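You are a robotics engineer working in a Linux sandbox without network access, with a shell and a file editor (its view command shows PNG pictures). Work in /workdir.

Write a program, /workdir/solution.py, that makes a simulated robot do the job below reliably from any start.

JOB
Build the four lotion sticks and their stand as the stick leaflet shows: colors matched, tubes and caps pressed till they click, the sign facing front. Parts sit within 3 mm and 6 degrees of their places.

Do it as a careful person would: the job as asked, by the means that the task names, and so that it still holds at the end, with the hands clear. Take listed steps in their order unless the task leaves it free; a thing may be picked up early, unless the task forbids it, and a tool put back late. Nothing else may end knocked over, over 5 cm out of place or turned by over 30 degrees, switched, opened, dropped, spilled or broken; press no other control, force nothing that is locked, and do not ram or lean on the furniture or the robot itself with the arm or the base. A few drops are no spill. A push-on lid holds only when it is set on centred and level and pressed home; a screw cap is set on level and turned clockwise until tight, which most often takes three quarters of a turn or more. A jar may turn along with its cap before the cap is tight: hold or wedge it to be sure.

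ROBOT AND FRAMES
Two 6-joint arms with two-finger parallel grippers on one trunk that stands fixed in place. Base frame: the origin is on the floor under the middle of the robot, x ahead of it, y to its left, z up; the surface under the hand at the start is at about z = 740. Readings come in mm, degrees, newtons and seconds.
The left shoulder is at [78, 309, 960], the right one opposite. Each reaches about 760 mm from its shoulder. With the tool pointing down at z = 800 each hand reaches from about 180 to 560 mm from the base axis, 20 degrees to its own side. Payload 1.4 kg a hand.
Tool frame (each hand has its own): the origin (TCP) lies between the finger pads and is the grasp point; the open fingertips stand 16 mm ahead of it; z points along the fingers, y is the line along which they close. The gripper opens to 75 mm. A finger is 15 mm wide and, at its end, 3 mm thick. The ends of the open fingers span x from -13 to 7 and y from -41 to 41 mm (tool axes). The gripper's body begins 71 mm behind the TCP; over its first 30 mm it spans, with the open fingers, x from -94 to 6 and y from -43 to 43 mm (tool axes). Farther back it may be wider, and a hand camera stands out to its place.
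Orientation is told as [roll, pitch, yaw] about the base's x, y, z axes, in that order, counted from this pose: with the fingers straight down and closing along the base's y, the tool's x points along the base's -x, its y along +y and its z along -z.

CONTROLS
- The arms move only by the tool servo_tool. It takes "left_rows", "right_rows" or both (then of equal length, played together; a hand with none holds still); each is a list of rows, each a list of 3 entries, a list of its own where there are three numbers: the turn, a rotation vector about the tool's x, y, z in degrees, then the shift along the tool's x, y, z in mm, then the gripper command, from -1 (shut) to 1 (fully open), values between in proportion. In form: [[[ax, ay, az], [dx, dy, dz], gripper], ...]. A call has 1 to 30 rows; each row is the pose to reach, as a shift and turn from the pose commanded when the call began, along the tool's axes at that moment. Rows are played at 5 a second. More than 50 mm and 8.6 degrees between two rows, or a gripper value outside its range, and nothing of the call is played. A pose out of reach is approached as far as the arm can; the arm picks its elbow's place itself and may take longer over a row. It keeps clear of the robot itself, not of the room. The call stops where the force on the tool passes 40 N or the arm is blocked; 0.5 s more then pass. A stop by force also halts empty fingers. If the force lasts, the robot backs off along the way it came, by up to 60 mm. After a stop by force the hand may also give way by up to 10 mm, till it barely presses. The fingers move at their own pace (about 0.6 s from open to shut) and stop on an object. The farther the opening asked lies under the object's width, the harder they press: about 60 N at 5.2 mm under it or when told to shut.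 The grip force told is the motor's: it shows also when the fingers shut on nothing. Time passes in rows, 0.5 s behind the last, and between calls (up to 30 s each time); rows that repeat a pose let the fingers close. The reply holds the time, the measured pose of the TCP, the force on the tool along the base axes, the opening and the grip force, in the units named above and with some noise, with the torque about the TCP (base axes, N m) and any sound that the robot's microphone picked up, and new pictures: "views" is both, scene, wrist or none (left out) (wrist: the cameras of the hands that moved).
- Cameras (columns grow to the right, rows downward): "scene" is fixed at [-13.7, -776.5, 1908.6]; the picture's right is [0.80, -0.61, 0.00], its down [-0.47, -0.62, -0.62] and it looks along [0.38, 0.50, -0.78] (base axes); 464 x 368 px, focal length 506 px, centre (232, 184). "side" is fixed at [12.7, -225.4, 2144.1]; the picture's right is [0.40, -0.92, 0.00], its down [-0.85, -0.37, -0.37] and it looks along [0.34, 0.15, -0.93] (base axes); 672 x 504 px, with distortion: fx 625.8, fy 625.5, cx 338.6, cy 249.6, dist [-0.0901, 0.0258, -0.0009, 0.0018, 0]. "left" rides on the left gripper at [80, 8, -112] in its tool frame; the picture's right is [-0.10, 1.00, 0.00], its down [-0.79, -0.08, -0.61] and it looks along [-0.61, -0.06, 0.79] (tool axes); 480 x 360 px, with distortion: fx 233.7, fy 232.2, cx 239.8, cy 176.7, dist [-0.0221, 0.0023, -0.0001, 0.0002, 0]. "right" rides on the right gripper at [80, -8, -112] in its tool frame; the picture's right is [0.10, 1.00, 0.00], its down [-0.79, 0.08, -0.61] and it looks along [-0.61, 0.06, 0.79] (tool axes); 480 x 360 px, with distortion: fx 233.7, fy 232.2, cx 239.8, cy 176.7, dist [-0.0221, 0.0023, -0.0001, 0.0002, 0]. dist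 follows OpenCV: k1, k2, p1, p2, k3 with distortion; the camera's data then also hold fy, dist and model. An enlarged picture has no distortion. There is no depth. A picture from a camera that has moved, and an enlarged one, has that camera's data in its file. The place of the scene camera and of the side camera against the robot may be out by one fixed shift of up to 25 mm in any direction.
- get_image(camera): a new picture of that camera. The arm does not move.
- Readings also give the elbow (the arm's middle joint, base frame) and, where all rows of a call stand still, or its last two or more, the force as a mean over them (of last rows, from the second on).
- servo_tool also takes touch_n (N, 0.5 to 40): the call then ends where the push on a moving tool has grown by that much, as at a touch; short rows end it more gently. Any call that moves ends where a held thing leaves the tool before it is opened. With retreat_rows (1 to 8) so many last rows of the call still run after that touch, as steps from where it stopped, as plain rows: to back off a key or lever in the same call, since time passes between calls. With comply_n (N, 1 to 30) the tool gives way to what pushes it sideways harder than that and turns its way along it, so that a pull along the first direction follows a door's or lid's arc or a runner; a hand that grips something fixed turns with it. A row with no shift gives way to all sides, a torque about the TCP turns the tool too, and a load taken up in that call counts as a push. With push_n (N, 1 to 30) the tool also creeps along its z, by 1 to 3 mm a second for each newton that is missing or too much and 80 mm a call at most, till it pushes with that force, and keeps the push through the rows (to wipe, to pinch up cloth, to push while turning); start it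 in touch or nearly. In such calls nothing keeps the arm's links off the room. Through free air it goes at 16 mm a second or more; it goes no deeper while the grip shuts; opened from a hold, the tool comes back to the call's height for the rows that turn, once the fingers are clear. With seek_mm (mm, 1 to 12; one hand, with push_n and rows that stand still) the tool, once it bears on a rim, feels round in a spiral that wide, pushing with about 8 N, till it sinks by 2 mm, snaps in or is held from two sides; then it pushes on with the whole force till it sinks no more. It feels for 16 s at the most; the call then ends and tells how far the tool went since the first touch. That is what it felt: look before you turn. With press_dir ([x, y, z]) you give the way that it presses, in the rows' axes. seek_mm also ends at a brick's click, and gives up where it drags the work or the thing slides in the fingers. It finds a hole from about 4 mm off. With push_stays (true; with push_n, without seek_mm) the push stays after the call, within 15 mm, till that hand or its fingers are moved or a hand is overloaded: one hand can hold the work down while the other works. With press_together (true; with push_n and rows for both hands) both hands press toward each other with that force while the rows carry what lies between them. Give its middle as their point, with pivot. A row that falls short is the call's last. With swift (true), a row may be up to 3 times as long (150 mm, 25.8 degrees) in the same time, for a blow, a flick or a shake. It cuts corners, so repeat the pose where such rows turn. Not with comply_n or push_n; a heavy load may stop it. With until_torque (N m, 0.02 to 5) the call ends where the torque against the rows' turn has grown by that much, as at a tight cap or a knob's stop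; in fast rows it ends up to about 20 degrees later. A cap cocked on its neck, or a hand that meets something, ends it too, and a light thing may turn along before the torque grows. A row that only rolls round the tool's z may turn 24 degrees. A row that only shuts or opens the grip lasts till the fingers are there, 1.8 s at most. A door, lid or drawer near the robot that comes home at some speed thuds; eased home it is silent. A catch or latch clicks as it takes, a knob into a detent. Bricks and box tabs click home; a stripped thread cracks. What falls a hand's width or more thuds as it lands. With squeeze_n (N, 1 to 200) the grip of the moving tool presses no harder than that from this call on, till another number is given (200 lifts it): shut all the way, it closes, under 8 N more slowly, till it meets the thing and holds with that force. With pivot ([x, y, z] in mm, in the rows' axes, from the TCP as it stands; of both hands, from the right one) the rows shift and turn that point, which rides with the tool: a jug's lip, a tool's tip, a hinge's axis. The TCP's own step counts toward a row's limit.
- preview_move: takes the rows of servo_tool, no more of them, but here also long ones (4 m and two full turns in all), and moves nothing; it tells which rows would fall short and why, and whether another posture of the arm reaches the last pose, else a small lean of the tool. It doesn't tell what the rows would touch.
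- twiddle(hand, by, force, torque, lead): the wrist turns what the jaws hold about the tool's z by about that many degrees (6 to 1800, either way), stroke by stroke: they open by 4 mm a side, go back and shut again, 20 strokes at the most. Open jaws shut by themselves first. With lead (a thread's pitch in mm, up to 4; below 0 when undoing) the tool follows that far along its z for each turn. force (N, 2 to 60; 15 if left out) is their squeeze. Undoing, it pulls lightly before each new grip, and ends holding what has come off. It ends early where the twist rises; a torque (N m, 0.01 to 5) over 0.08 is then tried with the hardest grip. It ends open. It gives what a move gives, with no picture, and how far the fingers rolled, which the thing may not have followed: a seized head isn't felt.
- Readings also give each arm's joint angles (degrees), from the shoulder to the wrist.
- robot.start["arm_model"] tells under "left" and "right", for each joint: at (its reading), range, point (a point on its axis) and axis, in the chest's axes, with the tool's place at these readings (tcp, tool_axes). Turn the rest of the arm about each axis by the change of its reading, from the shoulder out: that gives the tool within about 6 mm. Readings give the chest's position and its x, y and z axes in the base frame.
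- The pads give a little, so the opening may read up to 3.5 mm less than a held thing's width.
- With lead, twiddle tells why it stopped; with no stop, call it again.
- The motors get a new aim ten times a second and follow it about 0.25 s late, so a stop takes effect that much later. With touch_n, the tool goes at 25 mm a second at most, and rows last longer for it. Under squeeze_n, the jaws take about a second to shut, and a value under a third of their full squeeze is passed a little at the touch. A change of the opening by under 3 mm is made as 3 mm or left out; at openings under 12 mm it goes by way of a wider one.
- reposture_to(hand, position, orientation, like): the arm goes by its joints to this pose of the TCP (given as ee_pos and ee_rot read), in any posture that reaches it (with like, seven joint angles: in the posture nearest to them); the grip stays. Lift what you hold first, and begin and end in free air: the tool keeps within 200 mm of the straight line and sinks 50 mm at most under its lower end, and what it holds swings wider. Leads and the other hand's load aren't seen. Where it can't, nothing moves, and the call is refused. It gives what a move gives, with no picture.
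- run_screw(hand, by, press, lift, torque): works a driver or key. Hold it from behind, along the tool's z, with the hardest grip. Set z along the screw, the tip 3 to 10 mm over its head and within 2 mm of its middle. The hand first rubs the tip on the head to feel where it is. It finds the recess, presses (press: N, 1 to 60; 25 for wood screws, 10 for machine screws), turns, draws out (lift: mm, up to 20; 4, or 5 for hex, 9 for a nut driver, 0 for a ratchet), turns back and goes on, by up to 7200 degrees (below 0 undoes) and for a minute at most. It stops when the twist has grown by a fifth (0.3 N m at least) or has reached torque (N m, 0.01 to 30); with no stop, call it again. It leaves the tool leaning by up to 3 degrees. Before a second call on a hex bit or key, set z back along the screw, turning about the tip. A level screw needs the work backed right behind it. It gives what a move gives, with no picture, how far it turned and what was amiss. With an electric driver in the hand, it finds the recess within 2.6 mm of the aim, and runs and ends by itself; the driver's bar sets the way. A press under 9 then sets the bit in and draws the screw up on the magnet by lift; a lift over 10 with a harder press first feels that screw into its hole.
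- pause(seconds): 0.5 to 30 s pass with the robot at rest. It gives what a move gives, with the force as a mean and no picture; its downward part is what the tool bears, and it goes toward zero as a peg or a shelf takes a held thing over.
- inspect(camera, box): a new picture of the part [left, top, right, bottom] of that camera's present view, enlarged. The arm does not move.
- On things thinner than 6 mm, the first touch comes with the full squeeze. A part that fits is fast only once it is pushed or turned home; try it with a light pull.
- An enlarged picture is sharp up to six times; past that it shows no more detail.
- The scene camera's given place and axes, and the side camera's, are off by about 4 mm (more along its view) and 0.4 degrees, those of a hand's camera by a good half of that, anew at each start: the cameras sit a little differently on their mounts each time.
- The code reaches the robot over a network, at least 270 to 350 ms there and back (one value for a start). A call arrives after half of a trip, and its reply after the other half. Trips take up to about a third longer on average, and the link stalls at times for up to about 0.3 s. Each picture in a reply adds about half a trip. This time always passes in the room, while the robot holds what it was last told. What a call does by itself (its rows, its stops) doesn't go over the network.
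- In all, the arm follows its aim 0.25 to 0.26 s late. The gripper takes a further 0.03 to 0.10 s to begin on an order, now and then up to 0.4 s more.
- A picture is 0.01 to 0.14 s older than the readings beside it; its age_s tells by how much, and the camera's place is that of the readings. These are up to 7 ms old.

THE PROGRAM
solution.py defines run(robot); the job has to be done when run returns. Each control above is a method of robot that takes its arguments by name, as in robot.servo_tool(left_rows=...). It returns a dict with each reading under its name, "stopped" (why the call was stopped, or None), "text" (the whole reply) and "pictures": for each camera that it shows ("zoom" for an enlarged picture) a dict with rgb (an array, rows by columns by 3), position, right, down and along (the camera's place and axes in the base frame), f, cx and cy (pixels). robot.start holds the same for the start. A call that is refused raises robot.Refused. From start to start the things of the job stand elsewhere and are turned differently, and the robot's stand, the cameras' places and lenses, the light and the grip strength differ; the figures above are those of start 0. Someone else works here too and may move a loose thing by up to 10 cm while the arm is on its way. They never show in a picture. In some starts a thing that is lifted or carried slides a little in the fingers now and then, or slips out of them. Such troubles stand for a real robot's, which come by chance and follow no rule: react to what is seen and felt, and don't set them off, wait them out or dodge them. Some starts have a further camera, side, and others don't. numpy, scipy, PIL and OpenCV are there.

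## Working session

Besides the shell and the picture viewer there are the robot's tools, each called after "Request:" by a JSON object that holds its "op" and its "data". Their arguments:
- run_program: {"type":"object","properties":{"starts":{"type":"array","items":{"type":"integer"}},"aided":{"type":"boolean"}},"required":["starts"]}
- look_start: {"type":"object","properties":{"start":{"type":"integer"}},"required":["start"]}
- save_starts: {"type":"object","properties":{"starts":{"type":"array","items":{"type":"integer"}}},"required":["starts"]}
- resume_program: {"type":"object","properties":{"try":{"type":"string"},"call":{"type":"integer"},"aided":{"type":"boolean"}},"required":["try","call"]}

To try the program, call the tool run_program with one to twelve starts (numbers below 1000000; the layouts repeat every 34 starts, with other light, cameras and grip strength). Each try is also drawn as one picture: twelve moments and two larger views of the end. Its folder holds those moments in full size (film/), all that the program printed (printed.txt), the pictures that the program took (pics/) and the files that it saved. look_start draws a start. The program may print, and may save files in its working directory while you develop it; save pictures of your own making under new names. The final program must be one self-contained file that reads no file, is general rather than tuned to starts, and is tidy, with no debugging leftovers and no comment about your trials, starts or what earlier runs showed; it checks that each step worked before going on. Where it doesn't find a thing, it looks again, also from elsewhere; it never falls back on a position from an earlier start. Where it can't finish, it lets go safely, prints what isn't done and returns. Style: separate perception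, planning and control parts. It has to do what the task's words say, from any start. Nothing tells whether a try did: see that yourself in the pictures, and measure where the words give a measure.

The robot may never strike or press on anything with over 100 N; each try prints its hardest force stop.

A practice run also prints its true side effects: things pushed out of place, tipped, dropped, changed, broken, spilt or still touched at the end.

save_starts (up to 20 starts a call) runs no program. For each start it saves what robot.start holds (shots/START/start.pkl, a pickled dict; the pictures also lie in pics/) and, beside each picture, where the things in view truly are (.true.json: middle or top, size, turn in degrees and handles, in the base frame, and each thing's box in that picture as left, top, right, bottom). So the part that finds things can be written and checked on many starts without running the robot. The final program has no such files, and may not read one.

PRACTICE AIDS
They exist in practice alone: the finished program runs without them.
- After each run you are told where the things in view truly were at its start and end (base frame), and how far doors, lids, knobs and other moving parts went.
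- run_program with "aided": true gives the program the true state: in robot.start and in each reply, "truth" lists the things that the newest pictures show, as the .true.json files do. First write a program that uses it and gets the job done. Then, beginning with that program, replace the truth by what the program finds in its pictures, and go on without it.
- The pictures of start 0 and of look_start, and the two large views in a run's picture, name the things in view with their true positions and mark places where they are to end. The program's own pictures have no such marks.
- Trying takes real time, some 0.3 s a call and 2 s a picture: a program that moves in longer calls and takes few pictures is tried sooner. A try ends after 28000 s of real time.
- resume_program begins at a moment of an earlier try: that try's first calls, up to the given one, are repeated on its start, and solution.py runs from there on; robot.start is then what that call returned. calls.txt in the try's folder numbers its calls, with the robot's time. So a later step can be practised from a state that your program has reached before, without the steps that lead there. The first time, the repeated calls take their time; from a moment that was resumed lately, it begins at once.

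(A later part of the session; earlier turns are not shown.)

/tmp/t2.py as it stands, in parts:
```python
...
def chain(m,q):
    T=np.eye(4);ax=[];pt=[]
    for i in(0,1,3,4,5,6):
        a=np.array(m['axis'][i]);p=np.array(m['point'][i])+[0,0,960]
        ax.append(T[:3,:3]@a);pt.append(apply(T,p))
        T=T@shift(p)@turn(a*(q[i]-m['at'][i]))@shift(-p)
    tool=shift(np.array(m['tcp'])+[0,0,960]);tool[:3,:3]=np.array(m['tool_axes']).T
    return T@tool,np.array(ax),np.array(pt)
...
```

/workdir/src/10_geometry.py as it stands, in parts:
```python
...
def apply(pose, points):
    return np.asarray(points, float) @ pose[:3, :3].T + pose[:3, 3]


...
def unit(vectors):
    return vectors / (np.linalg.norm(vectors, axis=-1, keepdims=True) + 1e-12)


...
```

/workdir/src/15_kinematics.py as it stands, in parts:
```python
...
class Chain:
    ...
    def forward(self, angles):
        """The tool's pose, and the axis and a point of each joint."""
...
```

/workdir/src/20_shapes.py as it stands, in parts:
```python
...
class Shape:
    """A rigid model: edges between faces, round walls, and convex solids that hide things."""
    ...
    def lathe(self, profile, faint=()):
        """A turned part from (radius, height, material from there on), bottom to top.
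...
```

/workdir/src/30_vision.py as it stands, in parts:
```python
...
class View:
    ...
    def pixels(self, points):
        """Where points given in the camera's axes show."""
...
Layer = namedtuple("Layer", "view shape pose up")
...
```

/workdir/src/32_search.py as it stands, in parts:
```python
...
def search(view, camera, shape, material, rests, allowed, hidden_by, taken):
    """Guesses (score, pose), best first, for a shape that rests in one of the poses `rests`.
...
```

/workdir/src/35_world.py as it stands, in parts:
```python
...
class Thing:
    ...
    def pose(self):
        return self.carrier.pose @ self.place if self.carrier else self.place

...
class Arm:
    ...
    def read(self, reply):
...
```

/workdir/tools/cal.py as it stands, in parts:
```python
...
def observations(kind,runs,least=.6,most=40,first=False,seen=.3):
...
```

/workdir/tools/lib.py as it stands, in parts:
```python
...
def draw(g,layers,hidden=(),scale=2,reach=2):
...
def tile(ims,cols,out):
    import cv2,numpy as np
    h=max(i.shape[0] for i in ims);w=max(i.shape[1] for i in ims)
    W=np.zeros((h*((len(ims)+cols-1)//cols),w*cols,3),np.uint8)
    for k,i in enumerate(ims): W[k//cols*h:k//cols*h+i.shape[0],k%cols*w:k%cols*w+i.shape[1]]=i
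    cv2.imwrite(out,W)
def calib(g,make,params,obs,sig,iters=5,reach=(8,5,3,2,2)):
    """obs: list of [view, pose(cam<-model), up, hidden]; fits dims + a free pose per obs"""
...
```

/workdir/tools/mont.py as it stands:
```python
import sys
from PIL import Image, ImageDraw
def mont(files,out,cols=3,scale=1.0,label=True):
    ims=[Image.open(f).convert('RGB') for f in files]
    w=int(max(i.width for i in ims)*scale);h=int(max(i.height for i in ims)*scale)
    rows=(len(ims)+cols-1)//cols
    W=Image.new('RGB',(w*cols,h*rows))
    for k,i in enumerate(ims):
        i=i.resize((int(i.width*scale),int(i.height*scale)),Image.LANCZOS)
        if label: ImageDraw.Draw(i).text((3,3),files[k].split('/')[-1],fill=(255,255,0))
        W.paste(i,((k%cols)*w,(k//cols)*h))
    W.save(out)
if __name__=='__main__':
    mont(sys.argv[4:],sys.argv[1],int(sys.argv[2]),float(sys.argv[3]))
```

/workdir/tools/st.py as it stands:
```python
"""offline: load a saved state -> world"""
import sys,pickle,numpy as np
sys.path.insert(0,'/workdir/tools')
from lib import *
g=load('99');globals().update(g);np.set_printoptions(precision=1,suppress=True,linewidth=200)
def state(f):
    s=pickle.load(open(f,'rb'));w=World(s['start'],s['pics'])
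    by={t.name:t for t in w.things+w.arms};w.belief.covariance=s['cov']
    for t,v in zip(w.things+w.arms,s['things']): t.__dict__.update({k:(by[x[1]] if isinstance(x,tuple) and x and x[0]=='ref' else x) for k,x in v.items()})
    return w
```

Request:
{"op": "run_program", "data": {"starts": [1,18,3,7]}}

```text
start 1: the program ran to its end; ended at 869 s after 534 calls; force stops 0; side effects: none; picture: runs/023_start1/film.png
truly, at the start (base frame, mm): counter stand middle [534.0, -133.0, 755.0], turned -173.0 degrees; purple twist dial middle [443.0, 148.0, 772.0], turned -96.0 degrees; purple balm refill middle [543.0, -500.0, 774.0], turned -98.0 degrees; green twist dial middle [457.0, 279.0, 772.0], turned -96.0 degrees; green balm refill middle [562.0, -369.0, 774.0], turned -98.0 degrees; orange twist dial middle [436.0, 82.0, 772.0], turned -96.0 degrees; orange balm refill middle [552.0, -434.0, 774.0], turned -98.0 degrees; blue twist dial middle [450.0, 213.0, 772.0], turned -96.0 degrees; blue balm refill middle [571.0, -304.0, 774.0], turned -98.0 degrees; slotted post middle [621.0, 212.0, 820.0], turned -96.0 degrees; slotted post middle [610.0, 112.0, 820.0], turned -96.0 degrees; wooden sign middle [651.0, -415.0, 775.0], turned -98.0 degrees; purple tube middle [525.0, 205.0, 771.0], turned -96.0 degrees; purple cap middle [497.0, -293.0, 760.0], turned -98.0 degrees; green tube middle [510.0, 74.0, 771.0], turned -96.0 degrees; green cap middle [478.0, -423.0, 760.0], turned -98.0 degrees
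truly, at the end (base frame, mm): counter stand middle [292.0, -9.0, 755.0], turned -91.0 degrees; purple twist dial middle [282.0, 78.0, 790.0], turned -125.0 degrees; purple balm refill middle [282.0, 77.0, 817.0], turned -25.0 degrees; green twist dial middle [281.0, 21.0, 790.0], turned -142.0 degrees; green balm refill middle [282.0, 21.0, 817.0], turned -40.0 degrees; orange twist dial middle [280.0, -39.0, 790.0], turned -128.0 degrees; orange balm refill middle [281.0, -39.0, 817.0], turned -39.0 degrees; blue twist dial middle [279.0, -96.0, 790.0], turned -150.0 degrees; blue balm refill middle [279.0, -96.0, 817.0], turned -58.0 degrees; slotted post middle [621.0, 212.0, 820.0], turned -96.0 degrees; slotted post middle [610.0, 112.0, 820.0], turned -96.0 degrees; wooden sign middle [651.0, -415.0, 775.0], turned -98.0 degrees; purple tube middle [282.0, 78.0, 807.0], turned -93.0 degrees; purple cap middle [497.0, -293.0, 760.0], turned -98.0 degrees; green tube middle [281.0, 21.0, 807.0], turned -91.0 degrees; green cap middle [478.0, -423.0, 760.0], turned -98.0 degrees
the fingers took the blue refill badly
the fingers took the blue refill badly
the fingers took the blue refill badly
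the fingers took the blue refill badly
the fingers took the blue refill badly
the blue refill isn't in the fingers
giving up
Not done: blue refill, purple cap, green cap, orange cap, blue cap, first post, second post, sign
533 calls 869s cpu 123

start 18: the program ran to its end; ended at 1341 s after 842 calls; force stops 0; side effects: none; picture: runs/023_start18/film.png
truly, at the start (base frame, mm): counter stand middle [513.0, -13.0, 755.0], turned 98.0 degrees; purple twist dial middle [462.0, 332.0, 772.0], turned -100.0 degrees; purple balm refill middle [489.0, -419.0, 774.0], turned -90.0 degrees; green twist dial middle [485.0, 462.0, 772.0], turned -100.0 degrees; green balm refill middle [490.0, -287.0, 774.0], turned -90.0 degrees; orange twist dial middle [450.0, 267.0, 772.0], turned -100.0 degrees; orange balm refill middle [490.0, -353.0, 774.0], turned -90.0 degrees; blue twist dial middle [474.0, 397.0, 772.0], turned -100.0 degrees; blue balm refill middle [490.0, -221.0, 774.0], turned -90.0 degrees; slotted post middle [644.0, 383.0, 820.0], turned -100.0 degrees; slotted post middle [626.0, 285.0, 820.0], turned -100.0 degrees; wooden sign middle [585.0, -320.0, 775.0], turned -90.0 degrees; purple tube middle [547.0, 383.0, 771.0], turned -100.0 degrees; purple cap middle [415.0, -221.0, 760.0], turned -90.0 degrees; green tube middle [524.0, 253.0, 771.0], turned -100.0 degrees; green cap middle [415.0, -353.0, 760.0], turned -90.0 degrees
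truly, at the end (base frame, mm): counter stand middle [287.0, -14.0, 755.0], turned -95.0 degrees; purple twist dial middle [283.0, 74.0, 790.0], turned -151.0 degrees; purple balm refill middle [283.0, 74.0, 817.0], turned -19.0 degrees; green twist dial middle [278.0, 16.0, 790.0], turned -166.0 degrees; green balm refill middle [278.0, 17.0, 817.0], turned -33.0 degrees; orange twist dial middle [273.0, -42.0, 790.0], turned -166.0 degrees; orange balm refill middle [273.0, -41.0, 817.0], turned -33.0 degrees; blue twist dial middle [269.0, -100.0, 790.0], turned -175.0 degrees; blue balm refill middle [268.0, -100.0, 817.0], turned -62.0 degrees; slotted post middle [313.0, -117.0, 826.0], turned 84.0 degrees; slotted post middle [330.0, 85.0, 826.0], turned -95.0 degrees; wooden sign middle [322.0, -13.0, 881.0], turned -95.0 degrees; purple tube middle [283.0, 74.0, 807.0], turned -96.0 degrees; purple cap middle [283.0, 74.0, 838.0], turned -46.0 degrees; green tube middle [278.0, 16.0, 807.0], turned -96.0 degrees; green cap middle [278.0, 16.0, 838.0], turned -34.0 degrees
the purple dial isn't where it was
the second post doesn't go home
All parts are in place.
842 calls 1341s cpu 249

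start 3: the program ran to its end; ended at 1405 s after 843 calls; force stops 0; side effects: none; picture: runs/023_start3/film.png
truly, at the start (base frame, mm): counter stand middle [501.0, -13.0, 755.0], turned 17.0 degrees; purple twist dial middle [439.0, 271.0, 772.0], turned -94.0 degrees; purple balm refill middle [545.0, -428.0, 774.0], turned -88.0 degrees; green twist dial middle [448.0, 402.0, 772.0], turned -94.0 degrees; green balm refill middle [539.0, -296.0, 774.0], turned -88.0 degrees; orange twist dial middle [435.0, 205.0, 772.0], turned -94.0 degrees; orange balm refill middle [542.0, -362.0, 774.0], turned -88.0 degrees; blue twist dial middle [443.0, 337.0, 772.0], turned -94.0 degrees; blue balm refill middle [537.0, -230.0, 774.0], turned -88.0 degrees; slotted post middle [614.0, 343.0, 820.0], turned -94.0 degrees; slotted post middle [608.0, 243.0, 820.0], turned -94.0 degrees; wooden sign middle [636.0, -325.0, 775.0], turned -88.0 degrees; purple tube middle [518.0, 332.0, 771.0], turned -94.0 degrees; purple cap middle [462.0, -233.0, 760.0], turned -88.0 degrees; green tube middle [510.0, 200.0, 771.0], turned -94.0 degrees; green cap middle [467.0, -365.0, 760.0], turned -88.0 degrees
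truly, at the end (base frame, mm): counter stand middle [319.0, -14.0, 755.0], turned -84.0 degrees; purple twist dial middle [299.0, 72.0, 790.0], turned -133.0 degrees; purple balm refill middle [299.0, 72.0, 817.0], turned -10.0 degrees; green twist dial middle [305.0, 14.0, 790.0], turned -162.0 degrees; green balm refill middle [306.0, 14.0, 817.0], turned -38.0 degrees; orange twist dial middle [311.0, -43.0, 790.0], turned -135.0 degrees; orange balm refill middle [311.0, -43.0, 817.0], turned -23.0 degrees; blue twist dial middle [317.0, -101.0, 790.0], turned -147.0 degrees; blue balm refill middle [317.0, -101.0, 817.0], turned -66.0 degrees; slotted post middle [344.0, 89.0, 826.0], turned -85.0 degrees; slotted post middle [364.0, -112.0, 826.0], turned 96.0 degrees; wooden sign middle [355.0, -14.0, 881.0], turned -84.0 degrees; purple tube middle [299.0, 72.0, 807.0], turned -84.0 degrees; purple cap middle [299.0, 72.0, 838.0], turned -52.0 degrees; green tube middle [305.0, 14.0, 807.0], turned -85.0 degrees; green cap middle [305.0, 14.0, 838.0], turned -22.0 degrees
the stand didn't follow the hand
All parts are in place.
843 calls 1405s cpu 217

start 7: the program ran to its end; ended at 669 s after 423 calls; force stops 0; side effects: none; picture: runs/023_start7/film.png
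truly, at the start (base frame, mm): counter stand middle [460.0, -145.0, 755.0], turned -58.0 degrees; purple twist dial middle [432.0, 131.0, 772.0], turned -85.0 degrees; purple balm refill middle [516.0, -552.0, 774.0], turned -89.0 degrees; green twist dial middle [421.0, 263.0, 772.0], turned -85.0 degrees; green balm refill middle [513.0, -420.0, 774.0], turned -89.0 degrees; orange twist dial middle [437.0, 65.0, 772.0], turned -85.0 degrees; orange balm refill middle [514.0, -486.0, 774.0], turned -89.0 degrees; blue twist dial middle [426.0, 197.0, 772.0], turned -85.0 degrees; blue balm refill middle [512.0, -354.0, 774.0], turned -89.0 degrees; slotted post middle [594.0, 228.0, 820.0], turned -85.0 degrees; slotted post middle [602.0, 128.0, 820.0], turned -85.0 degrees; wooden sign middle [609.0, -451.0, 775.0], turned -89.0 degrees; purple tube middle [501.0, 203.0, 771.0], turned -85.0 degrees; purple cap middle [437.0, -355.0, 760.0], turned -89.0 degrees; green tube middle [512.0, 72.0, 771.0], turned -85.0 degrees; green cap middle [439.0, -487.0, 760.0], turned -89.0 degrees
truly, at the end (base frame, mm): counter stand middle [285.0, -26.0, 755.0], turned -86.0 degrees; purple twist dial middle [266.0, 60.0, 790.0], turned -109.0 degrees; purple balm refill middle [265.0, 61.0, 817.0], turned 5.0 degrees; green twist dial middle [272.0, 2.0, 790.0], turned -139.0 degrees; green balm refill middle [513.0, -420.0, 774.0], turned -89.0 degrees; orange twist dial middle [275.0, -56.0, 790.0], turned -82.0 degrees; orange balm refill middle [514.0, -486.0, 774.0], turned -89.0 degrees; blue twist dial middle [279.0, -114.0, 790.0], turned -125.0 degrees; blue balm refill middle [512.0, -354.0, 774.0], turned -89.0 degrees; slotted post middle [594.0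, 228.0, 820.0], turned -85.0 degrees; slotted post middle [602.0, 128.0, 820.0], turned -85.0 degrees; wooden sign middle [609.0, -451.0, 775.0], turned -89.0 degrees; purple tube middle [266.0, 60.0, 807.0], turned -83.0 degrees; purple cap middle [437.0, -355.0, 760.0], turned -89.0 degrees; green tube middle [272.0, 2.0, 807.0], turned -85.0 degrees; green cap middle [439.0, -487.0, 760.0], turned -89.0 degrees
the fingers took the purple refill badly
the fingers took the purple refill badly
the fingers took the purple refill badly
the fingers took the purple refill badly
the fingers took the purple refill badly
the fingers took the purple refill badly
giving up
Not done: purple refill, green refill, orange refill, blue refill, purple cap, green cap, orange cap, blue cap, first post, second post, sign
423 calls 669s cpu 81
```

```bash
cd /workdir; for s in 1 3 7 18; do echo "== $s"; grep -E "PLACED|TROUBLE|DRAGGED|LOCATE" runs/023_start$s/dev.txt | cut -c1-130 | sed 's/on stand//; s/PLACED//' | awk '!/True/ || /dips [2-9]/ || /lands [4-9]/ || /lands [0-9][0-9]/' | head -12; done; grep -B7 "PLACED False" runs/023_start7/dev.txt | head -9 | cut -c1-200;  grep -B7 "PLACED False" runs/023_start1/dev.txt | head -9 | cut -c1-200
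```

```text
== 1
[66 95s] DRAGGED [291.1  -4.1 739.9] -91
[181 270s]  True blue dial  [ 87.5 -11.8  24.4] lean 0.1 yaw 45.0 lands 5 dips 1 cpu 41
[435 712s]  False blue refill  [ 87.1 -11.2  45. ] lean 0.6 yaw 135.0 lands 4 dips 1 cpu 115
[451 737s] TROUBLE the fingers took the blue refill badly ['g', 'place', 'g', 'take']
[467 762s] TROUBLE the fingers took the blue refill badly ['g', 'place', 'g', 'take']
[486 791s] TROUBLE the fingers took the blue refill badly ['g', 'place', 'g', 'take']
[503 818s] TROUBLE the fingers took the blue refill badly ['g', 'place', 'g', 'take']
[519 844s] TROUBLE the fingers took the blue refill badly ['g', 'place', 'g', 'take']
[529 859s] TROUBLE the blue refill isn't in the fingers ['g', 'place', 'g', 'take', 'line', 'follow', 'play', 'call', 'call']
== 3
[53 83s] DRAGGED [478.9 -10.3 740.2] 3
[68 107s] DRAGGED [326.5 -16.3 740.4] -50
[88 150s] TROUBLE the stand didn't follow the hand ['drag_stand']
[91 157s] LOCATE stand [306.8 -25.4 755.4]
[113 200s] DRAGGED [311.  -20.8 740.2] -82
[126 219s] DRAGGED [307.9 -20.6 740.4] -84
[500 834s]  True blue refill  [ 88.1 -12.   45.8] lean 1.2 yaw 105.0 lands 4 dips 1 cpu 118
[621 1030s]  True orange cap  [ 29.1 -11.6  82.6] lean 0.2 yaw 135.0 lands 4 dips 1 cpu 145
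[711 1176s]  True first post  [-99.7  35.3  10.1] lean 0.1 yaw -0.3 lands 6 dips 1 cpu 168
[749 1238s]  False second post  [100.   35.4   9.4] lean 0.8 yaw -90.6 lands 1 dips 1 cpu 179
== 7
[58 84s] DRAGGED [280.6 -27.4 740.1] -82
[72 108s] DRAGGED [283.6 -25.6 740.3] -86
[321 507s]  False purple refill  [-87.3 -10.8  44.5] lean 2.0 yaw -180.0 lands 2 dips 1 cpu 73
[335 532s] TROUBLE the fingers took the purple refill badly ['g', 'place', 'g', 'take']
[352 558s] TROUBLE the fingers took the purple refill badly ['g', 'place', 'g', 'take']
[368 583s] TROUBLE the fingers took the purple refill badly ['g', 'place', 'g', 'take']
[387 611s] TROUBLE the fingers took the purple refill badly ['g', 'place', 'g', 'take']
[403 636s] TROUBLE the fingers took the purple refill badly ['g', 'place', 'g', 'take']
[419 660s] TROUBLE the fingers took the purple refill badly ['g', 'place', 'g', 'take']
== 18
[58 83s] DRAGGED [287.4   4.1 740.5] -100
[71 103s] DRAGGED [293.6  -4.3 740.7] -94
[74 110s] TROUBLE the purple dial isn't where it was ['g', 'place', 'g', 'take', 'approach']
[77 116s] LOCATE purple dial [465.5 342.9 770.5]
[478 748s]  True purple cap  [-87.4 -11.2  81.7] lean 0.2 yaw 135.0 lands 3 dips 2 cpu 115
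[528 826s]  True green cap  [-29.3 -11.5  82.3] lean 0.2 yaw 150.0 lands 2 dips 2 cpu 131
[614 961s]  True blue cap  [ 86.9 -11.2  82.4] lean 0.0 yaw 150.0 lands 3 dips 2 cpu 154
[715 1123s] TROUBLE the second post doesn't go home ['g', 'place', 'fit', 'press']
[749 1185s]  False second post  [100.2  35.1   9.2] lean 1.6 yaw -90.7 lands 10 dips 4 cpu 214
[840 1333s]  True sign  [  0.2  35.1 110.5] lean 0.2 yaw 0.1 lands 4 dips 1 cpu 249
[316 501s]   R n=8 [0. 0. 0.] push_n=4 err [ 0.   1.6 -3.4] at [265.   61.1 847.3] F [-1.9 -2.3  4.8] w 21.4 15.1 
[317 501s]   fit215 pRef:0.60 Sta:0.97 pTub:0.78 pDia:0.66 (4) seen 0.19 [ 0.  -0.  -0.3  0.  -0.   0. ] [ 0.   0.1 -0.2  0.  -0.1  0. ]
[317 501s] press purple refill 11 [ 0.2  1.8 -1.5] [0.6 0.  0.2] grasp [14.3  0.7 57.2] F [-1.9 -2.3  4.8] lean 0.8
[318 503s]   R n=5 [0. 0. 0.] push_n=1 comply_n=1 err [0.1 0.1 0.2] at [265.2  61.2 847.3] F [-1.6 -1.9  3.4] w 21.4 15.4 
[319 505s]   R n=2 [0. 0. 0.] squeeze_n=200 err [0.  0.6 0.7] at [265.2  61.8 848. ] F [1.  1.9 1.3] w 33.5 0.0 
[320 507s]   R n=4 [ -5.6 -11.1  43.1] err [-0.4 -1.8 -4.2] at [259.3  48.9 887.1] F [-1.4  0.6 -1.8] w 33.5 0.1 
[321 507s]   fit216 pRef:0.68 Sta:0.97 pTub:0.80 pDia:0.64 (4) seen 0.39 [-0.3 -0.1 -0.5 -0.   0.1  0. ] [ 0.1  0.1 -3.8 -1.6  1.4 -0. ]
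[321 507s] PLACED False purple refill on stand [-87.3 -10.8  44.5] lean 2.0 yaw -180.0 lands 2 dips 1 cpu 73
[431 705s]   fit369 bTub:0.67 Sta:0.96 oTub:0.71 gTub:0.67 (4) seen 0.85 [-0.   0.   0.1  0.  -0.   0. ] [ 0.2  0.  -0.1 -0.3  0.3  0. ]
[431 705s] press blue refill 01 [1.5 2.1 3.7] [ 0.6 -0.2  0. ] grasp [11.6  0.2 56.1] F [-1.  -1.5  5.5] lean 1.1
[432 709s]   R n=5 [0. 0. 0.] push_n=1 comply_n=1 err [ 0.  -0.1  0.3] at [278.9 -92.3 851. ] F [-1.6 -1.5  4.2] w 21.4 15.9 
[433 710s]   R n=2 [0. 0. 0.] squeeze_n=200 err [-0.6 -0.8 -0.3] at [278.3 -93.1 850.7] F [0.6 0.3 0.5] w 33.5 0.0 
[434 712s]   R n=5 [-7.4 -7.7 43.8] err [-1.  -0.9  0.3] at [ 269.7 -101.8  894.5] F [ 0.8  0.8 -1.3] w 33.5 0.1 
[435 712s]   fit370 bRef:0.61 Sta:0.96 bTub:0.66 bDia:0.00 (8) seen 0.39 [ 0.1  0.1  0.2 -0.1  0.1  0.1] [-0.1  0.2 -3.2 -0.  -0.7 -0. ]
[435 712s]   fit371 bRef:0.61 Sta:0.96 bTub:0.66 oTub:0.69 (5) seen 0.39 [ 0.1  0.   0.2 -0.1  0.1  0.1] [-0.2  0.2 -3.3 -0.2 -0.6 -0. ]
[435 712s] PLACED False blue refill on stand [ 87.1 -11.2  45. ] lean 0.6 yaw 135.0 lands 4 dips 1 cpu 115
```

View /workdir/runs/023_start3/film.png

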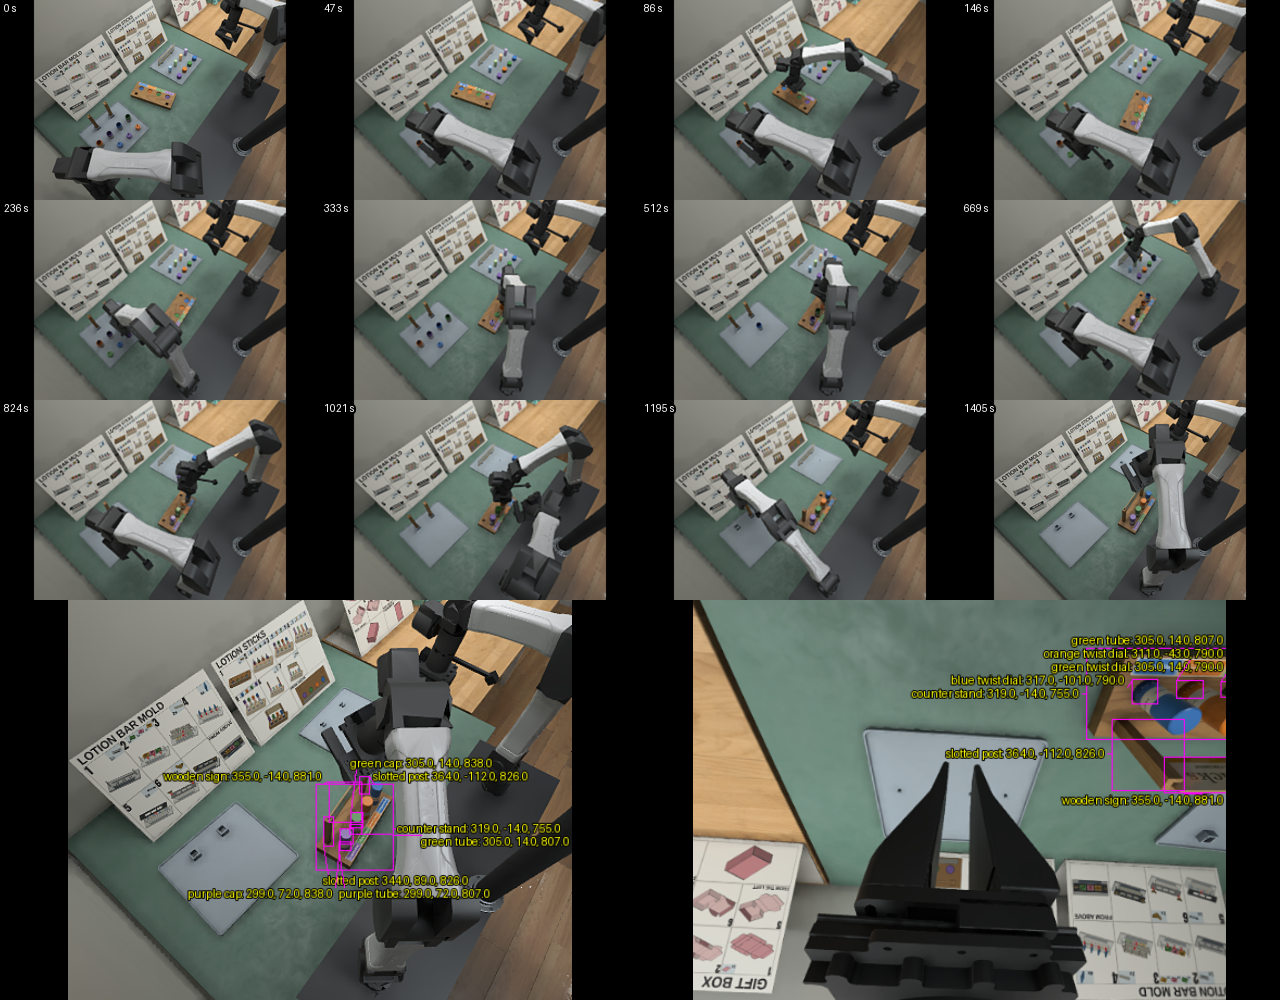

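```bash
cd /workdir && tail -6 runs/023_start3/dev.txt | cut -c1-170; grep -h PLACED runs/023*/dev.txt | awk '{k=($5=="sign")?"sign":$6; print k}' >/dev/null; python3 - <<'E'
import re,glob,numpy as np,collections
d=collections.defaultdict(list)
for f in glob.glob('/workdir/runs/023*/dev.txt'):
    for l in open(f):
        m=re.search(r'PLACED \w+ (?:\w+ )?(\w+) on stand \[(.*?)\] lean (\S+).*lands (\d+) dips (\d+)',l)
        if m: p=np.array(m[2].split(),float);d[m[1]].append([p[1],p[2],float(m[3]),int(m[4]),int(m[5])])
for k,v in d.items(): print(k,len(v),np.mean(v,0).round(1),np.std(v,0).round(1))
E
sed -n '/^\[7[0-9] /p' runs/023_start18/dev.txt | cut -c1-150 | head -14; sed -n '/^\[\(79\|8[0-9]\) /p' runs/023_start3/dev.txt | cut -c1-170 | head -24; python3 tools/mont.py /tmp/m.png 3 1 runs/023_start7/fit/0216.jpg runs/023_start1/fit/0371.jpg runs/023_start7/fit/0215.jpg
```

```text
[841 1398s]   fit621 Sig:0.81 Sta:0.80 oCap:0.77 gCap:0.69 (7) seen 0.65 [ 0.3  0.4 -0.1 -0.1  0.1  0.1] [-1.6 -0.2 -0.4  0.1 -0.  -1.3]
[841 1398s] PLACED True sign on stand [  1.3  35.9 110.7] lean 0.1 yaw -0.1 lands 3 dips 1 cpu 217
[841 1398s] SAVED sign after call 841
[842 1401s]   L n=12 [  64.5  343.7 -177.7] err [ -23.2 -293.5  151.6] at [ 273.2   67.1 1146.2] F [ 1.4 -0.8  0.9] w 74.8 0.0  left hand out of reach, approached as far 
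[843 1405s]   R n=15 [ -50.6 -359.8   48.5] err [ 1.7 -0.   1.6] at [ 291.5 -350.4 1001.9] F [ 4.  -1.8  1.6] w 14.1 0.1 
[843 1405s] END
dial 16 [-11.7  24.    0.5   2.    1. ] [0.3 0.3 0.5 1.1 0. ]
tube 16 [-11.5  39.2   1.3   1.9   1. ] [0.5 0.3 0.1 0.8 0. ]
refill 13 [-11.5  45.4   1.1   2.2   1. ] [0.5 0.4 0.4 1.  0. ]
cap 8 [-11.5  82.4   0.2   2.8   1.4] [0.2 0.3 0.1 0.7 0.5]
post 6 [35.3  9.5  0.5  4.2  1.5] [0.1 0.3 0.6 3.  1.1]
sign 2 [ 35.5 110.6   0.2   3.5   1. ] [0.4 0.1 0.  0.5 0. ]
[70 103s]   R n=5 [-0.1 -0.1 59.2] err [-0.6 -1.5 -1.5] at [252.2 -42.5 836.8] F [-0.3  0.7 -1.9] w 44.2 0.0 
[71 103s]   fit84 Sta:0.96 oDia:0.00 gTub:0.78 pDia:0.00 (5) seen 0.60 [-0.7 -1.1 -1.  -0.2 -0.1 -0.4] [ 1.1 -1.5  0.3  0.   0.1 -2.2]
[71 103s]   fit85 Sta:0.96 gTub:0.78 bTub:0.68 (3) seen 0.60 [-0.7 -1.1 -1.  -0.2 -0.1 -0.4] [ 1.1 -1.5  0.3  0.   0.1 -2.2]
[71 103s] DRAGGED [293.6  -4.3 740.7] -94
[71 103s] SAVED stand after call 71
[71 103s] ===== purple dial left tilt 15 headings 0 -49
[72 108s]   R n=13 [  40.3 -310.2  161.6] err [-1.6  1.1  2.3] at [ 288.2 -348.5 1003.7] F [-1.6  1.3 -2.5] w 44.2 0.1 
[73 110s]   L n=7 [ 155.8  -14.3 -170.2] err [-1.1 -1.2  1.8] at [449.4 341.7 832.1] F [-1.3  0.7  0.8] w 27.7 0.1 
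[74 110s]   fit86 pDia:0.00 (1) seen 1.00 [ 2.  -4.   0.8 -0.1  0.  -0. ] [-0.2  0.1  0.  -0.   0.  -0. ]
[74 110s]   fit87 pDia:0.00 (1) seen 1.00 [-3.5 -0.8 -0.5 -0.1  0.1 -0. ] [ 4.8  5.8  0.  -0.   0.  -0. ]
[74 110s] TROUBLE the purple dial isn't where it was ['g', 'place', 'g', 'take', 'approach']
[75 112s]   L n=2 [0. 0. 0.] squeeze_n=200 err [ 1.4  0.2 -0.8] at [450.8 341.9 831.4] F [-2.   0.1  0.8] w 47.9 0.1 
[76 115s]   L n=8 [ 1.3  0.1 69.5] err [ 0.4  0.1 -2.4] at [451.2 342.  899. ] F [ 0.4  0.  -2. ] w 47.9 0.1 
[77 116s]   R n=2 [0. 0. 0.] squeeze_n=200 err [-0.4  0.2  0. ] at [ 288.1 -348.5 1004.2] F [1.5 0.  1.3] w 64.4 0.0 
[79 129s]   L n=5 [0. 0. 0.] push_n=1 comply_n=1 err [0.1 1.9 0.5] at [262.2   7.2 780.4] F [-0.5  1.9  2.3] w 29.5 50.0 
[80 130s]   L n=2 [0. 0. 0.] err [-2.7  4.2 -1. ] at [259.5  11.4 779.6] F [-0.4  1.3  2.5] w 43.5 0.0 
[81 132s]   L n=6 [-0.7  1.  60.4] err [-3.3  4.1 -3. ] at [256.3  15.5 837. ] F [ 0.8 -1.2 -2.2] w 43.5 0.1 
[82 132s]   fit90 Sta:0.29 pCap:0.67 bRef:0.89 oCap:0.00 (8) seen 0.60 [ 1.3  0.6 -1.   0.2 -0.3  0.4] [ 4.3  0.6  0.4 -0.   0.1  2.2]
[82 132s]   fit91 Sta:0.29 pCap:0.67 bRef:0.89 gRef:0.80 (5) seen 0.60 [ 1.4  0.8 -1.   0.2 -0.3  0.3] [ 4.3  0.7  0.4 -0.   0.1  2.1]
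[82 132s]   fit92 Sta:0.29 pCap:0.67 bRef:0.89 oCap:0.00 (8) seen 0.60 [ 1.5  0.6 -1.   0.2 -0.3  0.4] [ 4.4  0.6  0.4 -0.1  0.1  2.2]
[82 132s]   fit93 Sta:0.29 pCap:0.67 bRef:0.89 gRef:0.80 (5) seen 0.60 [ 1.6  0.8 -1.   0.2 -0.3  0.3] [ 4.5  0.8  0.4 -0.1  0.1  2.2]
[83 138s]   L n=13 [ 36.9 345.7 161.1] err [ 0.5 -1.1 -3. ] at [290.4 348.8 997.3] F [ 0.5 -0.9 -0.5] w 43.5 0.1 
[84 141s]   R n=11 [ -35.3  338.2 -121.7] err [-1.7 -0.9 -2.7] at [263.1 -19.7 875.4] F [-0.9 -0.4  0.7] w 75.0 0.0 
[85 141s]   fit94 Sta:0.41 oDia:0.88 pCap:0.85 gTub:0.69 (8) seen 1.00 [ 0.6 -1.4 -0.9 -0.4  0.1  0.2] [ 2.6  3.7  0.5  0.1 -0.   5.8]
[85 141s]   fit95 Sta:0.41 oDia:0.88 pCap:0.85 gTub:0.69 (8) seen 1.00 [ 0.7 -1.4 -0.9 -0.4  0.2  0.2] [ 2.7  3.8  0.4  0.2 -0.   5.8]
[86 146s]   R n=11 [  35.6 -339.1  120.5] err [-2.3 -0.3  0.6] at [ 287.7 -350.2 1000.7] F [ 0.2  0.  -0.2] w 75.0 0.0 
[87 150s]   L n=12 [ -29.8 -397.5 -117. ] err [ 2.3  1.6 -2.2] at [267.7 -36.2 875.8] F [-1.3  3.2  0.2] w 74.6 0.1 
[88 150s]   fit96 Sta:0.38 oDia:0.89 pCap:0.84 gTub:0.79 (8) seen 0.97 [-0.6 -1.  -2.4  0.  -0.5  0. ] [ 2.9  2.1 -0.  -0.   0.1  4.8]
[88 150s]   fit97 Sta:0.48 oDia:0.89 pCap:0.84 gTub:0.78 (8) seen 0.96 [-0.5 -0.7 -2.4 -0.  -0.5  0. ] [3.8 3.3 0.3 0.1 0.1 6.1]
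[88 150s] TROUBLE the stand didn't follow the hand ['drag_stand']
[89 153s]   L n=2 [0. 0. 0.] squeeze_n=200 err [ 0.  -0.2  0. ] at [267.7 -36.4 875.8] F [-1.6  2.8 -1.1] w 74.6 0.1 
```

View /tmp/m.png

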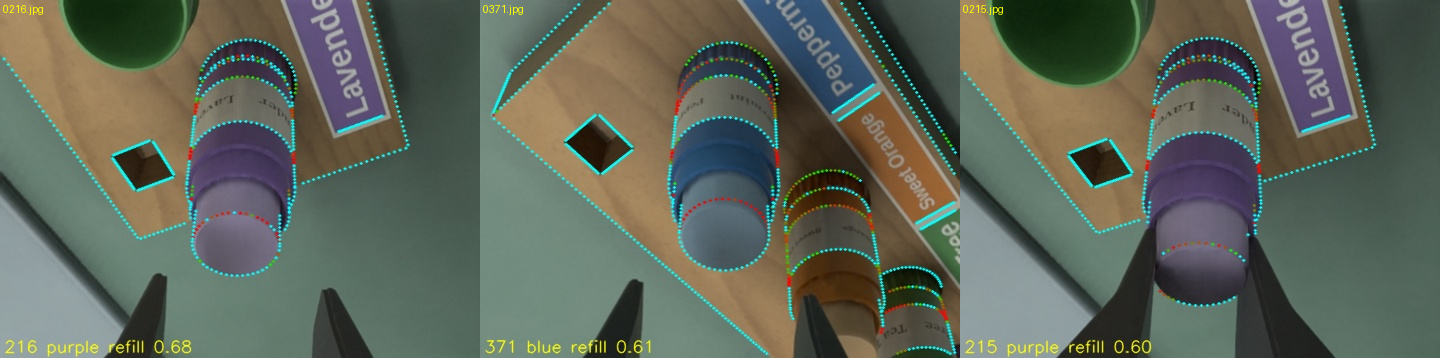

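```bash
cd /workdir && grep -h "^\[842" runs/023_start3/dev.txt | cut -c100-400; grep -h -c "out of reach" runs/023*/dev.txt; grep -A1 "^842" runs/023_start3/calls.txt | cut -c1-300; grep -E "^\[8[23][0-9].* L n=|^\[8[01][0-9].* L n=" runs/023_start3/dev.txt | cut -c1-150; grep -E "  (purple|orange) dial|find purple dial" runs/023_start18/dev.txt | cut -c1-100; awk -F'[[ ]' '$2>=680 && $2<=716' runs/023_start18/dev.txt | grep -v "  fit" | grep -v " n=8 " | cut -c1-165
```

```text
[ 1.4 -0.8  0.9] w 74.8 0.0  left hand out of reach, approached as far as the arm can: row 2 (row 2: the arm would meet the other arm; short by 8.0 mm and 1.0 degrees)
0
3
6
1
842 1400.6 s servo_tool
843 1404.6 s servo_tool
[810 1352s]   L n=19 [-110.2 -378.3   80.7] err [42.3 33.9 98.6] at [ 234.8   17.4 1169.8] F [-1.1  2.9 -4. ] w 74.8 0.1  left hand out of reach, appr
[13 18s] find purple dial True [468.5 341.4 745. ] 0
[42 55s]     purple dial [466.2 341.5 745. ] yaw -0.0 lean 0.1
[42 55s]     orange dial [455.4 275.8 745. ] yaw 0.1 lean 0.1
[80 118s] find purple dial True [490.4 289.2 745. ] 0
[680 1069s]   L n=4 [ 0.  -0.  -5.3] err [-0.1 -1.8  2.5] at [ 323.6 -108.4  893.7] F [ 0.8 -0.1  5.7] w 15.1 37.6 
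[682 1069s] dip second post 21 [ 0.9 -0.9 18.7] [0.3 0.  0.2] grasp [73.5 -0.4 97.2] F [ 0.8 -0.1  5.7]
[683 1074s]   L n=3 [-0.   0.   8.3] err [ 0.   0.2 -4.8] at [ 324.  -108.3  897.5] F [-1.5  1.1 -2.3] w 15.1 37.6 
[685 1074s] enter second post 21 [ 0.5  0.6 21.6] [0.6 0.2 0.2] grasp [74.  -0.4 96.9] F [-1.5  1.1 -2.3]
[688 1079s] aim second post 21 [-1.3  2.3 22.4] [ 0.6 -0.1  0. ] grasp [74.1 -0.4 96.8] F [ 2.4 -2.4  1.4]
[691 1084s] aim second post 21 [ 0.9 -0.3 22.8] [-0.1  0.   0. ] grasp [73.7 -0.3 97.1] F [-2.9  3.  -0.3]
[692 1089s]   L n=6 [ 0.  -0.  -7.3] err [-0.3 -0.6  2.7] at [ 324.  -107.9  893.6] F [0.9 0.6 6. ] w 15.1 37.5 
[694 1089s] dip second post 21 [ 0.6 -0.8 18.6] [ 0.2  0.1 -0.1] grasp [74.6 -0.4 96.3] F [0.9 0.6 6. ]
[695 1093s]   L n=3 [-0.   0.   8.3] err [-0.3 -0.8 -5.4] at [ 323.9 -108.9  896.9] F [-0.8  0.2 -1.4] w 15.1 37.3 
[697 1093s] enter second post 21 [ 0.6 -0.  21. ] [ 0.5  0.1 -0.1] grasp [75.3 -0.3 95.7] F [-0.8  0.2 -1.4]
[700 1098s] aim second post 21 [-0.3  0.9 24.1] [ 0.2 -0.   0.1] grasp [75.2 -0.3 95.9] F [-0.4  0.4  1.3]
[703 1104s] aim second post 21 [ 0.2  1.3 10. ] [-0.1 -0.2  0.2] grasp [ 82.3  -0.1 104.3] F [ 2.7 -2.2  1.1]
[706 1109s] aim second post 21 [ 0.7  0.2 17.5] [-0.  -0.3 -0.3] grasp [ 82.2  -0.1 104.4] F [ 1.7 -0.1  1.3]
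[707 1113s]   L n=2 [-0.  0. -2.] err [-0.1  0.5  0.1] at [ 323.5 -107.   902.1] F [-0.1  0.6  0.6] w 15.1 37.2 
[709 1113s] dip second post 21 [ 0.7  0.5 15.4] [-0.1 -0.3 -0.3] grasp [ 82.4  -0.1 104.7] F [-0.1  0.6  0.6]
[710 1118s]   L n=5 [  0.   -0.7 -12.3] err [ 1.1 -2.3  3.7] at [ 324.6 -110.1  893.7] F [-3.2  4.   5.5] w 15.1 37.1 
[712 1118s] lower second post 21 [ 1.9 -1.4  6.8] [ 0.5 -0.2 -0.1] grasp [ 85.   -0.1 103.5] F [-3.2  4.   5.5]
[715 1123s] press second post 21 [ 2.1 -1.9  6.2] [ 0.4 -0.2 -0.2] grasp [ 85.6  -0.  104. ] F [-0.8  1.8  4.7]
[715 1123s] TROUBLE the second post doesn't go home ['g', 'place', 'fit', 'press']
```

```bash
cd /workdir && grep -h "out of reach" runs/023*/dev.txt | sed 's/F \[.*can:/ /' | cut -c1-230; cat > /tmp/s3.py <<'E'
import sys;sys.path.insert(0,'/workdir/tools')
from st import *
w=state('/workdir/runs/023_start3/sign.state')
for a in w.arms:
    print(a.angles,a.chain.limits.T);print(a.chain.forward(a.angles)[2],a.pose[:3,3],a.reading[:3,3])
E
python3 /tmp/s3.py
```

```text
[479 751s]   L n=12 [124.1 219.4  55.8] err [ -89.  -190.9   32.7] at [ 192.1  136.4 1042.3]   row 3 (row 3: the arm would meet the other arm; short by 13.0 mm and 2.0 degrees)
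[806 1288s]   L n=18 [ -93.2 -293.2   69.4] err [ 72.7  31.3 108.3] at [ 264.7   66.9 1189.7]   row 14 (row 14: the arm would meet the other arm; short by 13.0 mm and 1.0 degrees)
[810 1292s]   R n=8 [  1.2   0.2 -12.4] err [-1.2 -0.2 12.4] at [331.1  20.6 972.6]   row 1 (row 1: the arm would meet the other arm; short by 4.0 mm and 1.0 degrees)
[111 198s]   L n=2 [0. 0. 0.] err [-0.1  0.7 -0.3] at [261.    8.1 779.6]   row 1 (row 1: the arm can't take that pose from this posture; short by 0.0 mm and 3.0 degree
[124 217s]   L n=2 [0. 0. 0.] err [-0.1  0.3  0. ] at [261.3   7.9 779.6]   row 1 (row 1: the arm can't take that pose from this posture; short by 0.0 mm and 3.0 degree
[518 863s]   L n=11 [-109.9 -200.2  -41.4] err [ 6.2  3.9 45.5] at [194.  162.1 997.9]   row 9 (row 9: the arm would meet the robot's body; short by 7.0 mm and 2.0 degrees)
[730 1211s]   R n=12 [-65.4 177.8 -95.7] err [ 1.7 -0.  83. ] at [ 233.7 -181.2  975.1]   row 9 (row 9: the arm would meet the robot's body; short by 5.0 mm and 0.0 degrees)
[810 1352s]   L n=19 [-110.2 -378.3   80.7] err [42.3 33.9 98.6] at [ 234.8   17.4 1169.8]   row 16 (row 16: the arm would meet the other arm; short by 33.0 mm and 6.0 degrees)
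[842 1401s]   L n=12 [  64.5  343.7 -177.7] err [ -23.2 -293.5  151.6] at [ 273.2   67.1 1146.2]   row 2 (row 2: the arm would meet the other arm; short by 8.0 mm and 1.0 degrees)
[70 106s]   L n=2 [0. 0. 0.] err [-5.3 -0.8  1.1] at [238.2   4.1 783.7]   row 1 (row 1: the arm can't take that pose from this posture; short by 0.0 mm and 4.0 degree
[ 62.8   4.5  57.2  83.3 108.8  39.6] [[-148.  -88.    2.  -88.    2. -118.]
 [ 173.  118.  175.   88.  178.  118.]]
[[  60.   299.9  919. ]
 [  69.2  282.1  959.9]
 [  78.6  263.8 1223.1]
 [ 164.2   97.2 1391.9]
 [ 198.5   30.7 1354. ]
 [ 202.7   47.7 1303.9]] [ 233.7   17.5 1171.8] [ 238.8   11.8 1175.5]
[ 46.1  27.7  75.7  61.9  76.4 -50.8] [[-148.  -88.    2.  -88.    2. -118.]
 [ 173.  118.  175.   88.  178.  118.]]
[[  60.2 -300.1  919. ]
 [  74.1 -285.6  959.9]
 [ 159.2 -197.2 1193.6]
 [ 334.2  -15.5 1195. ]
 [ 373.7   25.5 1133.5]
 [ 347.2   10.  1090.3]] [345.9  -2.6 948. ] [354.1  13.5 952.3]
```

```bash
cd /workdir && cat > /tmp/s3.py <<'E'
import sys,re;sys.path.insert(0,'/workdir/tools')
from st import *
from scipy.spatial.distance import cdist
def bones(a,q):
    tool,_,p=a.chain.forward(q)
    k=[p[0]-Z*100,p[0],p[1],p[2],p[3],p[4],p[5],apply(tool,(-45,0,-80))]
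    pts=[np.linspace(u,v,12) for u,v in zip(k,k[1:])]+[apply(tool,np.linspace((0,0,-115),(80,0,-115),12))]
    return np.vstack(pts)
N=['col','base','upper','fore','w1','w2','hand','cam']
for r in ('3','18','1','7'):
    w=state(f'/workdir/runs/023_start{r}/stand.state');A=dict(zip('lr',w.arms));q={}
    bad={int(m[1]):m[2] for m in re.finditer(r'\[(\d+) .*would meet (the \S+)',open(f'/workdir/runs/023_start{r}/dev.txt').read())}
    ok=[];own=[]
    for l in open(f'/workdir/runs/023_start{r}/moves.txt'):
        f=l.split();q[f[1]]=np.array(f[-6:],float);n=int(f[0])
        if len(q)<2: continue
        D=cdist(bones(A['l'],q['l']),bones(A['r'],q['r']));i,j=np.unravel_index(D.argmin(),D.shape)
        b=bones(A[f[1]],q[f[1]]);E=cdist(b[:36],b[60:]);u,v=np.unravel_index(E.argmin(),E.shape)
        if n in bad: print(r,n,bad[n],round(D.min()),N[i//12],N[j//12],'own',round(E.min()),N[u//12],N[5+v//12],b[-1],q[f[1]])
        else: ok.append((round(D.min()),N[i//12],N[j//12]));own.append((round(E.min()),N[u//12],N[5+v//12]))
    print(sorted(set(ok))[:14:2]);print(sorted(set(own))[:6])
E
python3 /tmp/s3.py
```

```text
3 518 the robot's 159 hand w1 own 68 base cam [  98.7  256.8 1016.4] [ 46.2 -56.7 140.4  44.6  90.8   1.3]
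3 730 the robot's 173 hand hand own 72 base cam [ 124.9 -244.9  990.9] [ 38.7 -52.  145.9  33.5  94.6   3.1]
3 810 the other 100 hand fore own 203 upper cam [ 115.6   64.8 1216. ] [ 62.7   4.4  57.3  83.2 108.7  39.6]
3 842 the other 114 hand fore own 191 upper cam [ 155.4  101.2 1199.7] [ 51.6   2.5  64.3  82.6 106.4  32.2]
[(112, 'hand', 'fore'), (115, 'hand', 'fore'), (123, 'hand', 'fore'), (129, 'hand', 'fore'), (132, 'w1', 'hand'), (136, 'hand', 'fore'), (140, 'w1', 'hand')]
[(119, 'base', 'cam'), (133, 'upper', 'cam'), (141, 'upper', 'cam'), (142, 'upper', 'cam'), (143, 'upper', 'cam'), (144, 'upper', 'cam')]
18 479 the other 121 hand w1 own 150 upper cam [  65.   164.2 1062.7] [ 69.3 -26.8 117.6  69.8 128.   49.9]
18 806 the other 118 hand fore own 208 upper cam [ 139.2  117.4 1202.1] [ 53.4  -7.2  72.3  75.  108.   31.1]
18 810 the other 118 hand fore own 235 upper cam [ 310.9  -92.9 1059.2] [ 49.7  25.6  73.5  66.3  78.8 -33.7]
[(125, 'hand', 'fore'), (128, 'hand', 'fore'), (142, 'hand', 'fore'), (144, 'hand', 'cam'), (149, 'w1', 'hand'), (150, 'hand', 'fore'), (151, 'hand', 'cam')]
[(87, 'base', 'cam'), (92, 'base', 'cam'), (93, 'base', 'cam'), (97, 'base', 'cam'), (131, 'upper', 'cam'), (132, 'base', 'cam')]
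[(227, 'w1', 'hand'), (235, 'w1', 'hand'), (236, 'w1', 'hand'), (238, 'w1', 'hand'), (240, 'w1', 'hand'), (242, 'hand', 'w1'), (243, 'w1', 'hand')]
[(133, 'upper', 'cam'), (134, 'upper', 'cam'), (135, 'upper', 'cam'), (137, 'upper', 'cam'), (155, 'upper', 'cam'), (156, 'upper', 'cam')]
[(211, 'w1', 'hand'), (220, 'w1', 'hand'), (223, 'w1', 'hand'), (225, 'w1', 'hand'), (228, 'w1', 'hand'), (230, 'w1', 'hand'), (263, 'hand', 'w1')]
[(134, 'upper', 'cam'), (135, 'upper', 'cam'), (137, 'upper', 'cam'), (138, 'upper', 'cam'), (139, 'upper', 'cam'), (140, 'upper', 'cam')]
```

```bash
cd /workdir && cat > /tmp/s4.py <<'E'
from cal import *
np.set_printoptions(precision=2,suppress=True,linewidth=200)
def mk(c,r=11.6,z1=10.3,h=57.3,a=3.0,b=3.0):
    c="pale "+c
    return Shape().lathe([(0,0,"grey"),(r,0,"grey"),(r,z1,c),(r,h-a,c),(r-b,h,c),(0,h,c)],[h-a,h])
obs=observations('refill',['023_start3','023_start18','023_start1','023_start7'],least=.55,most=70,seen=.25)
ang=[np.degrees(np.arccos(abs(unit(o[1][:3,3])@o[1][:3,2]))) for o in obs]
idx=np.argsort(ang)[::-1];print(np.round(np.array(ang)[idx][:8]))
import copy
old=[list(o) for o in obs]
calib(g,refill_shape,dict(r=11.6,z1=10.3,h=57.3),old,dict(r=.3,z1=.5,h=1))
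p=calib(g,mk,dict(r=11.6,z1=10.3,h=58,a=3.,b=3.),obs,dict(r=.3,z1=.5,h=.5,a=2,b=2))
ims=[]
for k in idx[:3]:
    v,T,up,hid,arg=obs[k];c=v.pixels(apply(T,(0,0,45)))*3
    for im in (cv2.resize(np.clip(v.rgb*1.3,0,255).astype(np.uint8)[...,::-1],None,fx=3,fy=3),draw(g,[Layer(v,mk(*arg,**p),T,up)],hid,3)):
        ims.append(cv2.getRectSubPix(im,(240,300),(float(c[0]),float(c[1]))))
tile(ims,6,'/tmp/m.png')
E
cd tools && python3 /tmp/s4.py 2>&1 | tail -5 || true; PYTHONPATH=/workdir/tools python3 /tmp/s4.py | tail -5
```

```text
Traceback (most recent call last):
  File "/tmp/s4.py", line 1, in <module>
    from cal import *
ModuleNotFoundError: No module named 'cal'Traceback (most recent call last):
  File "/tmp/s4.py", line 1, in <module>
    from cal import *
  File "/workdir/tools/cal.py", line 4, in <module>
    g=load('35');globals().update(g)
  File "/workdir/tools/lib.py", line 5, in load
    if f.split('/')[-1][:2]<=upto: exec(compile(open(f).read(),f,'exec'),g)
                                   ~~~~^^^^^^^^^^^^^^^^^^^^^^^^^^^^^^^^^^^^
  File "/workdir/src/10_geometry.py", line 5, in <module>
    import cv2
ModuleNotFoundError: No module named 'cv2'
```

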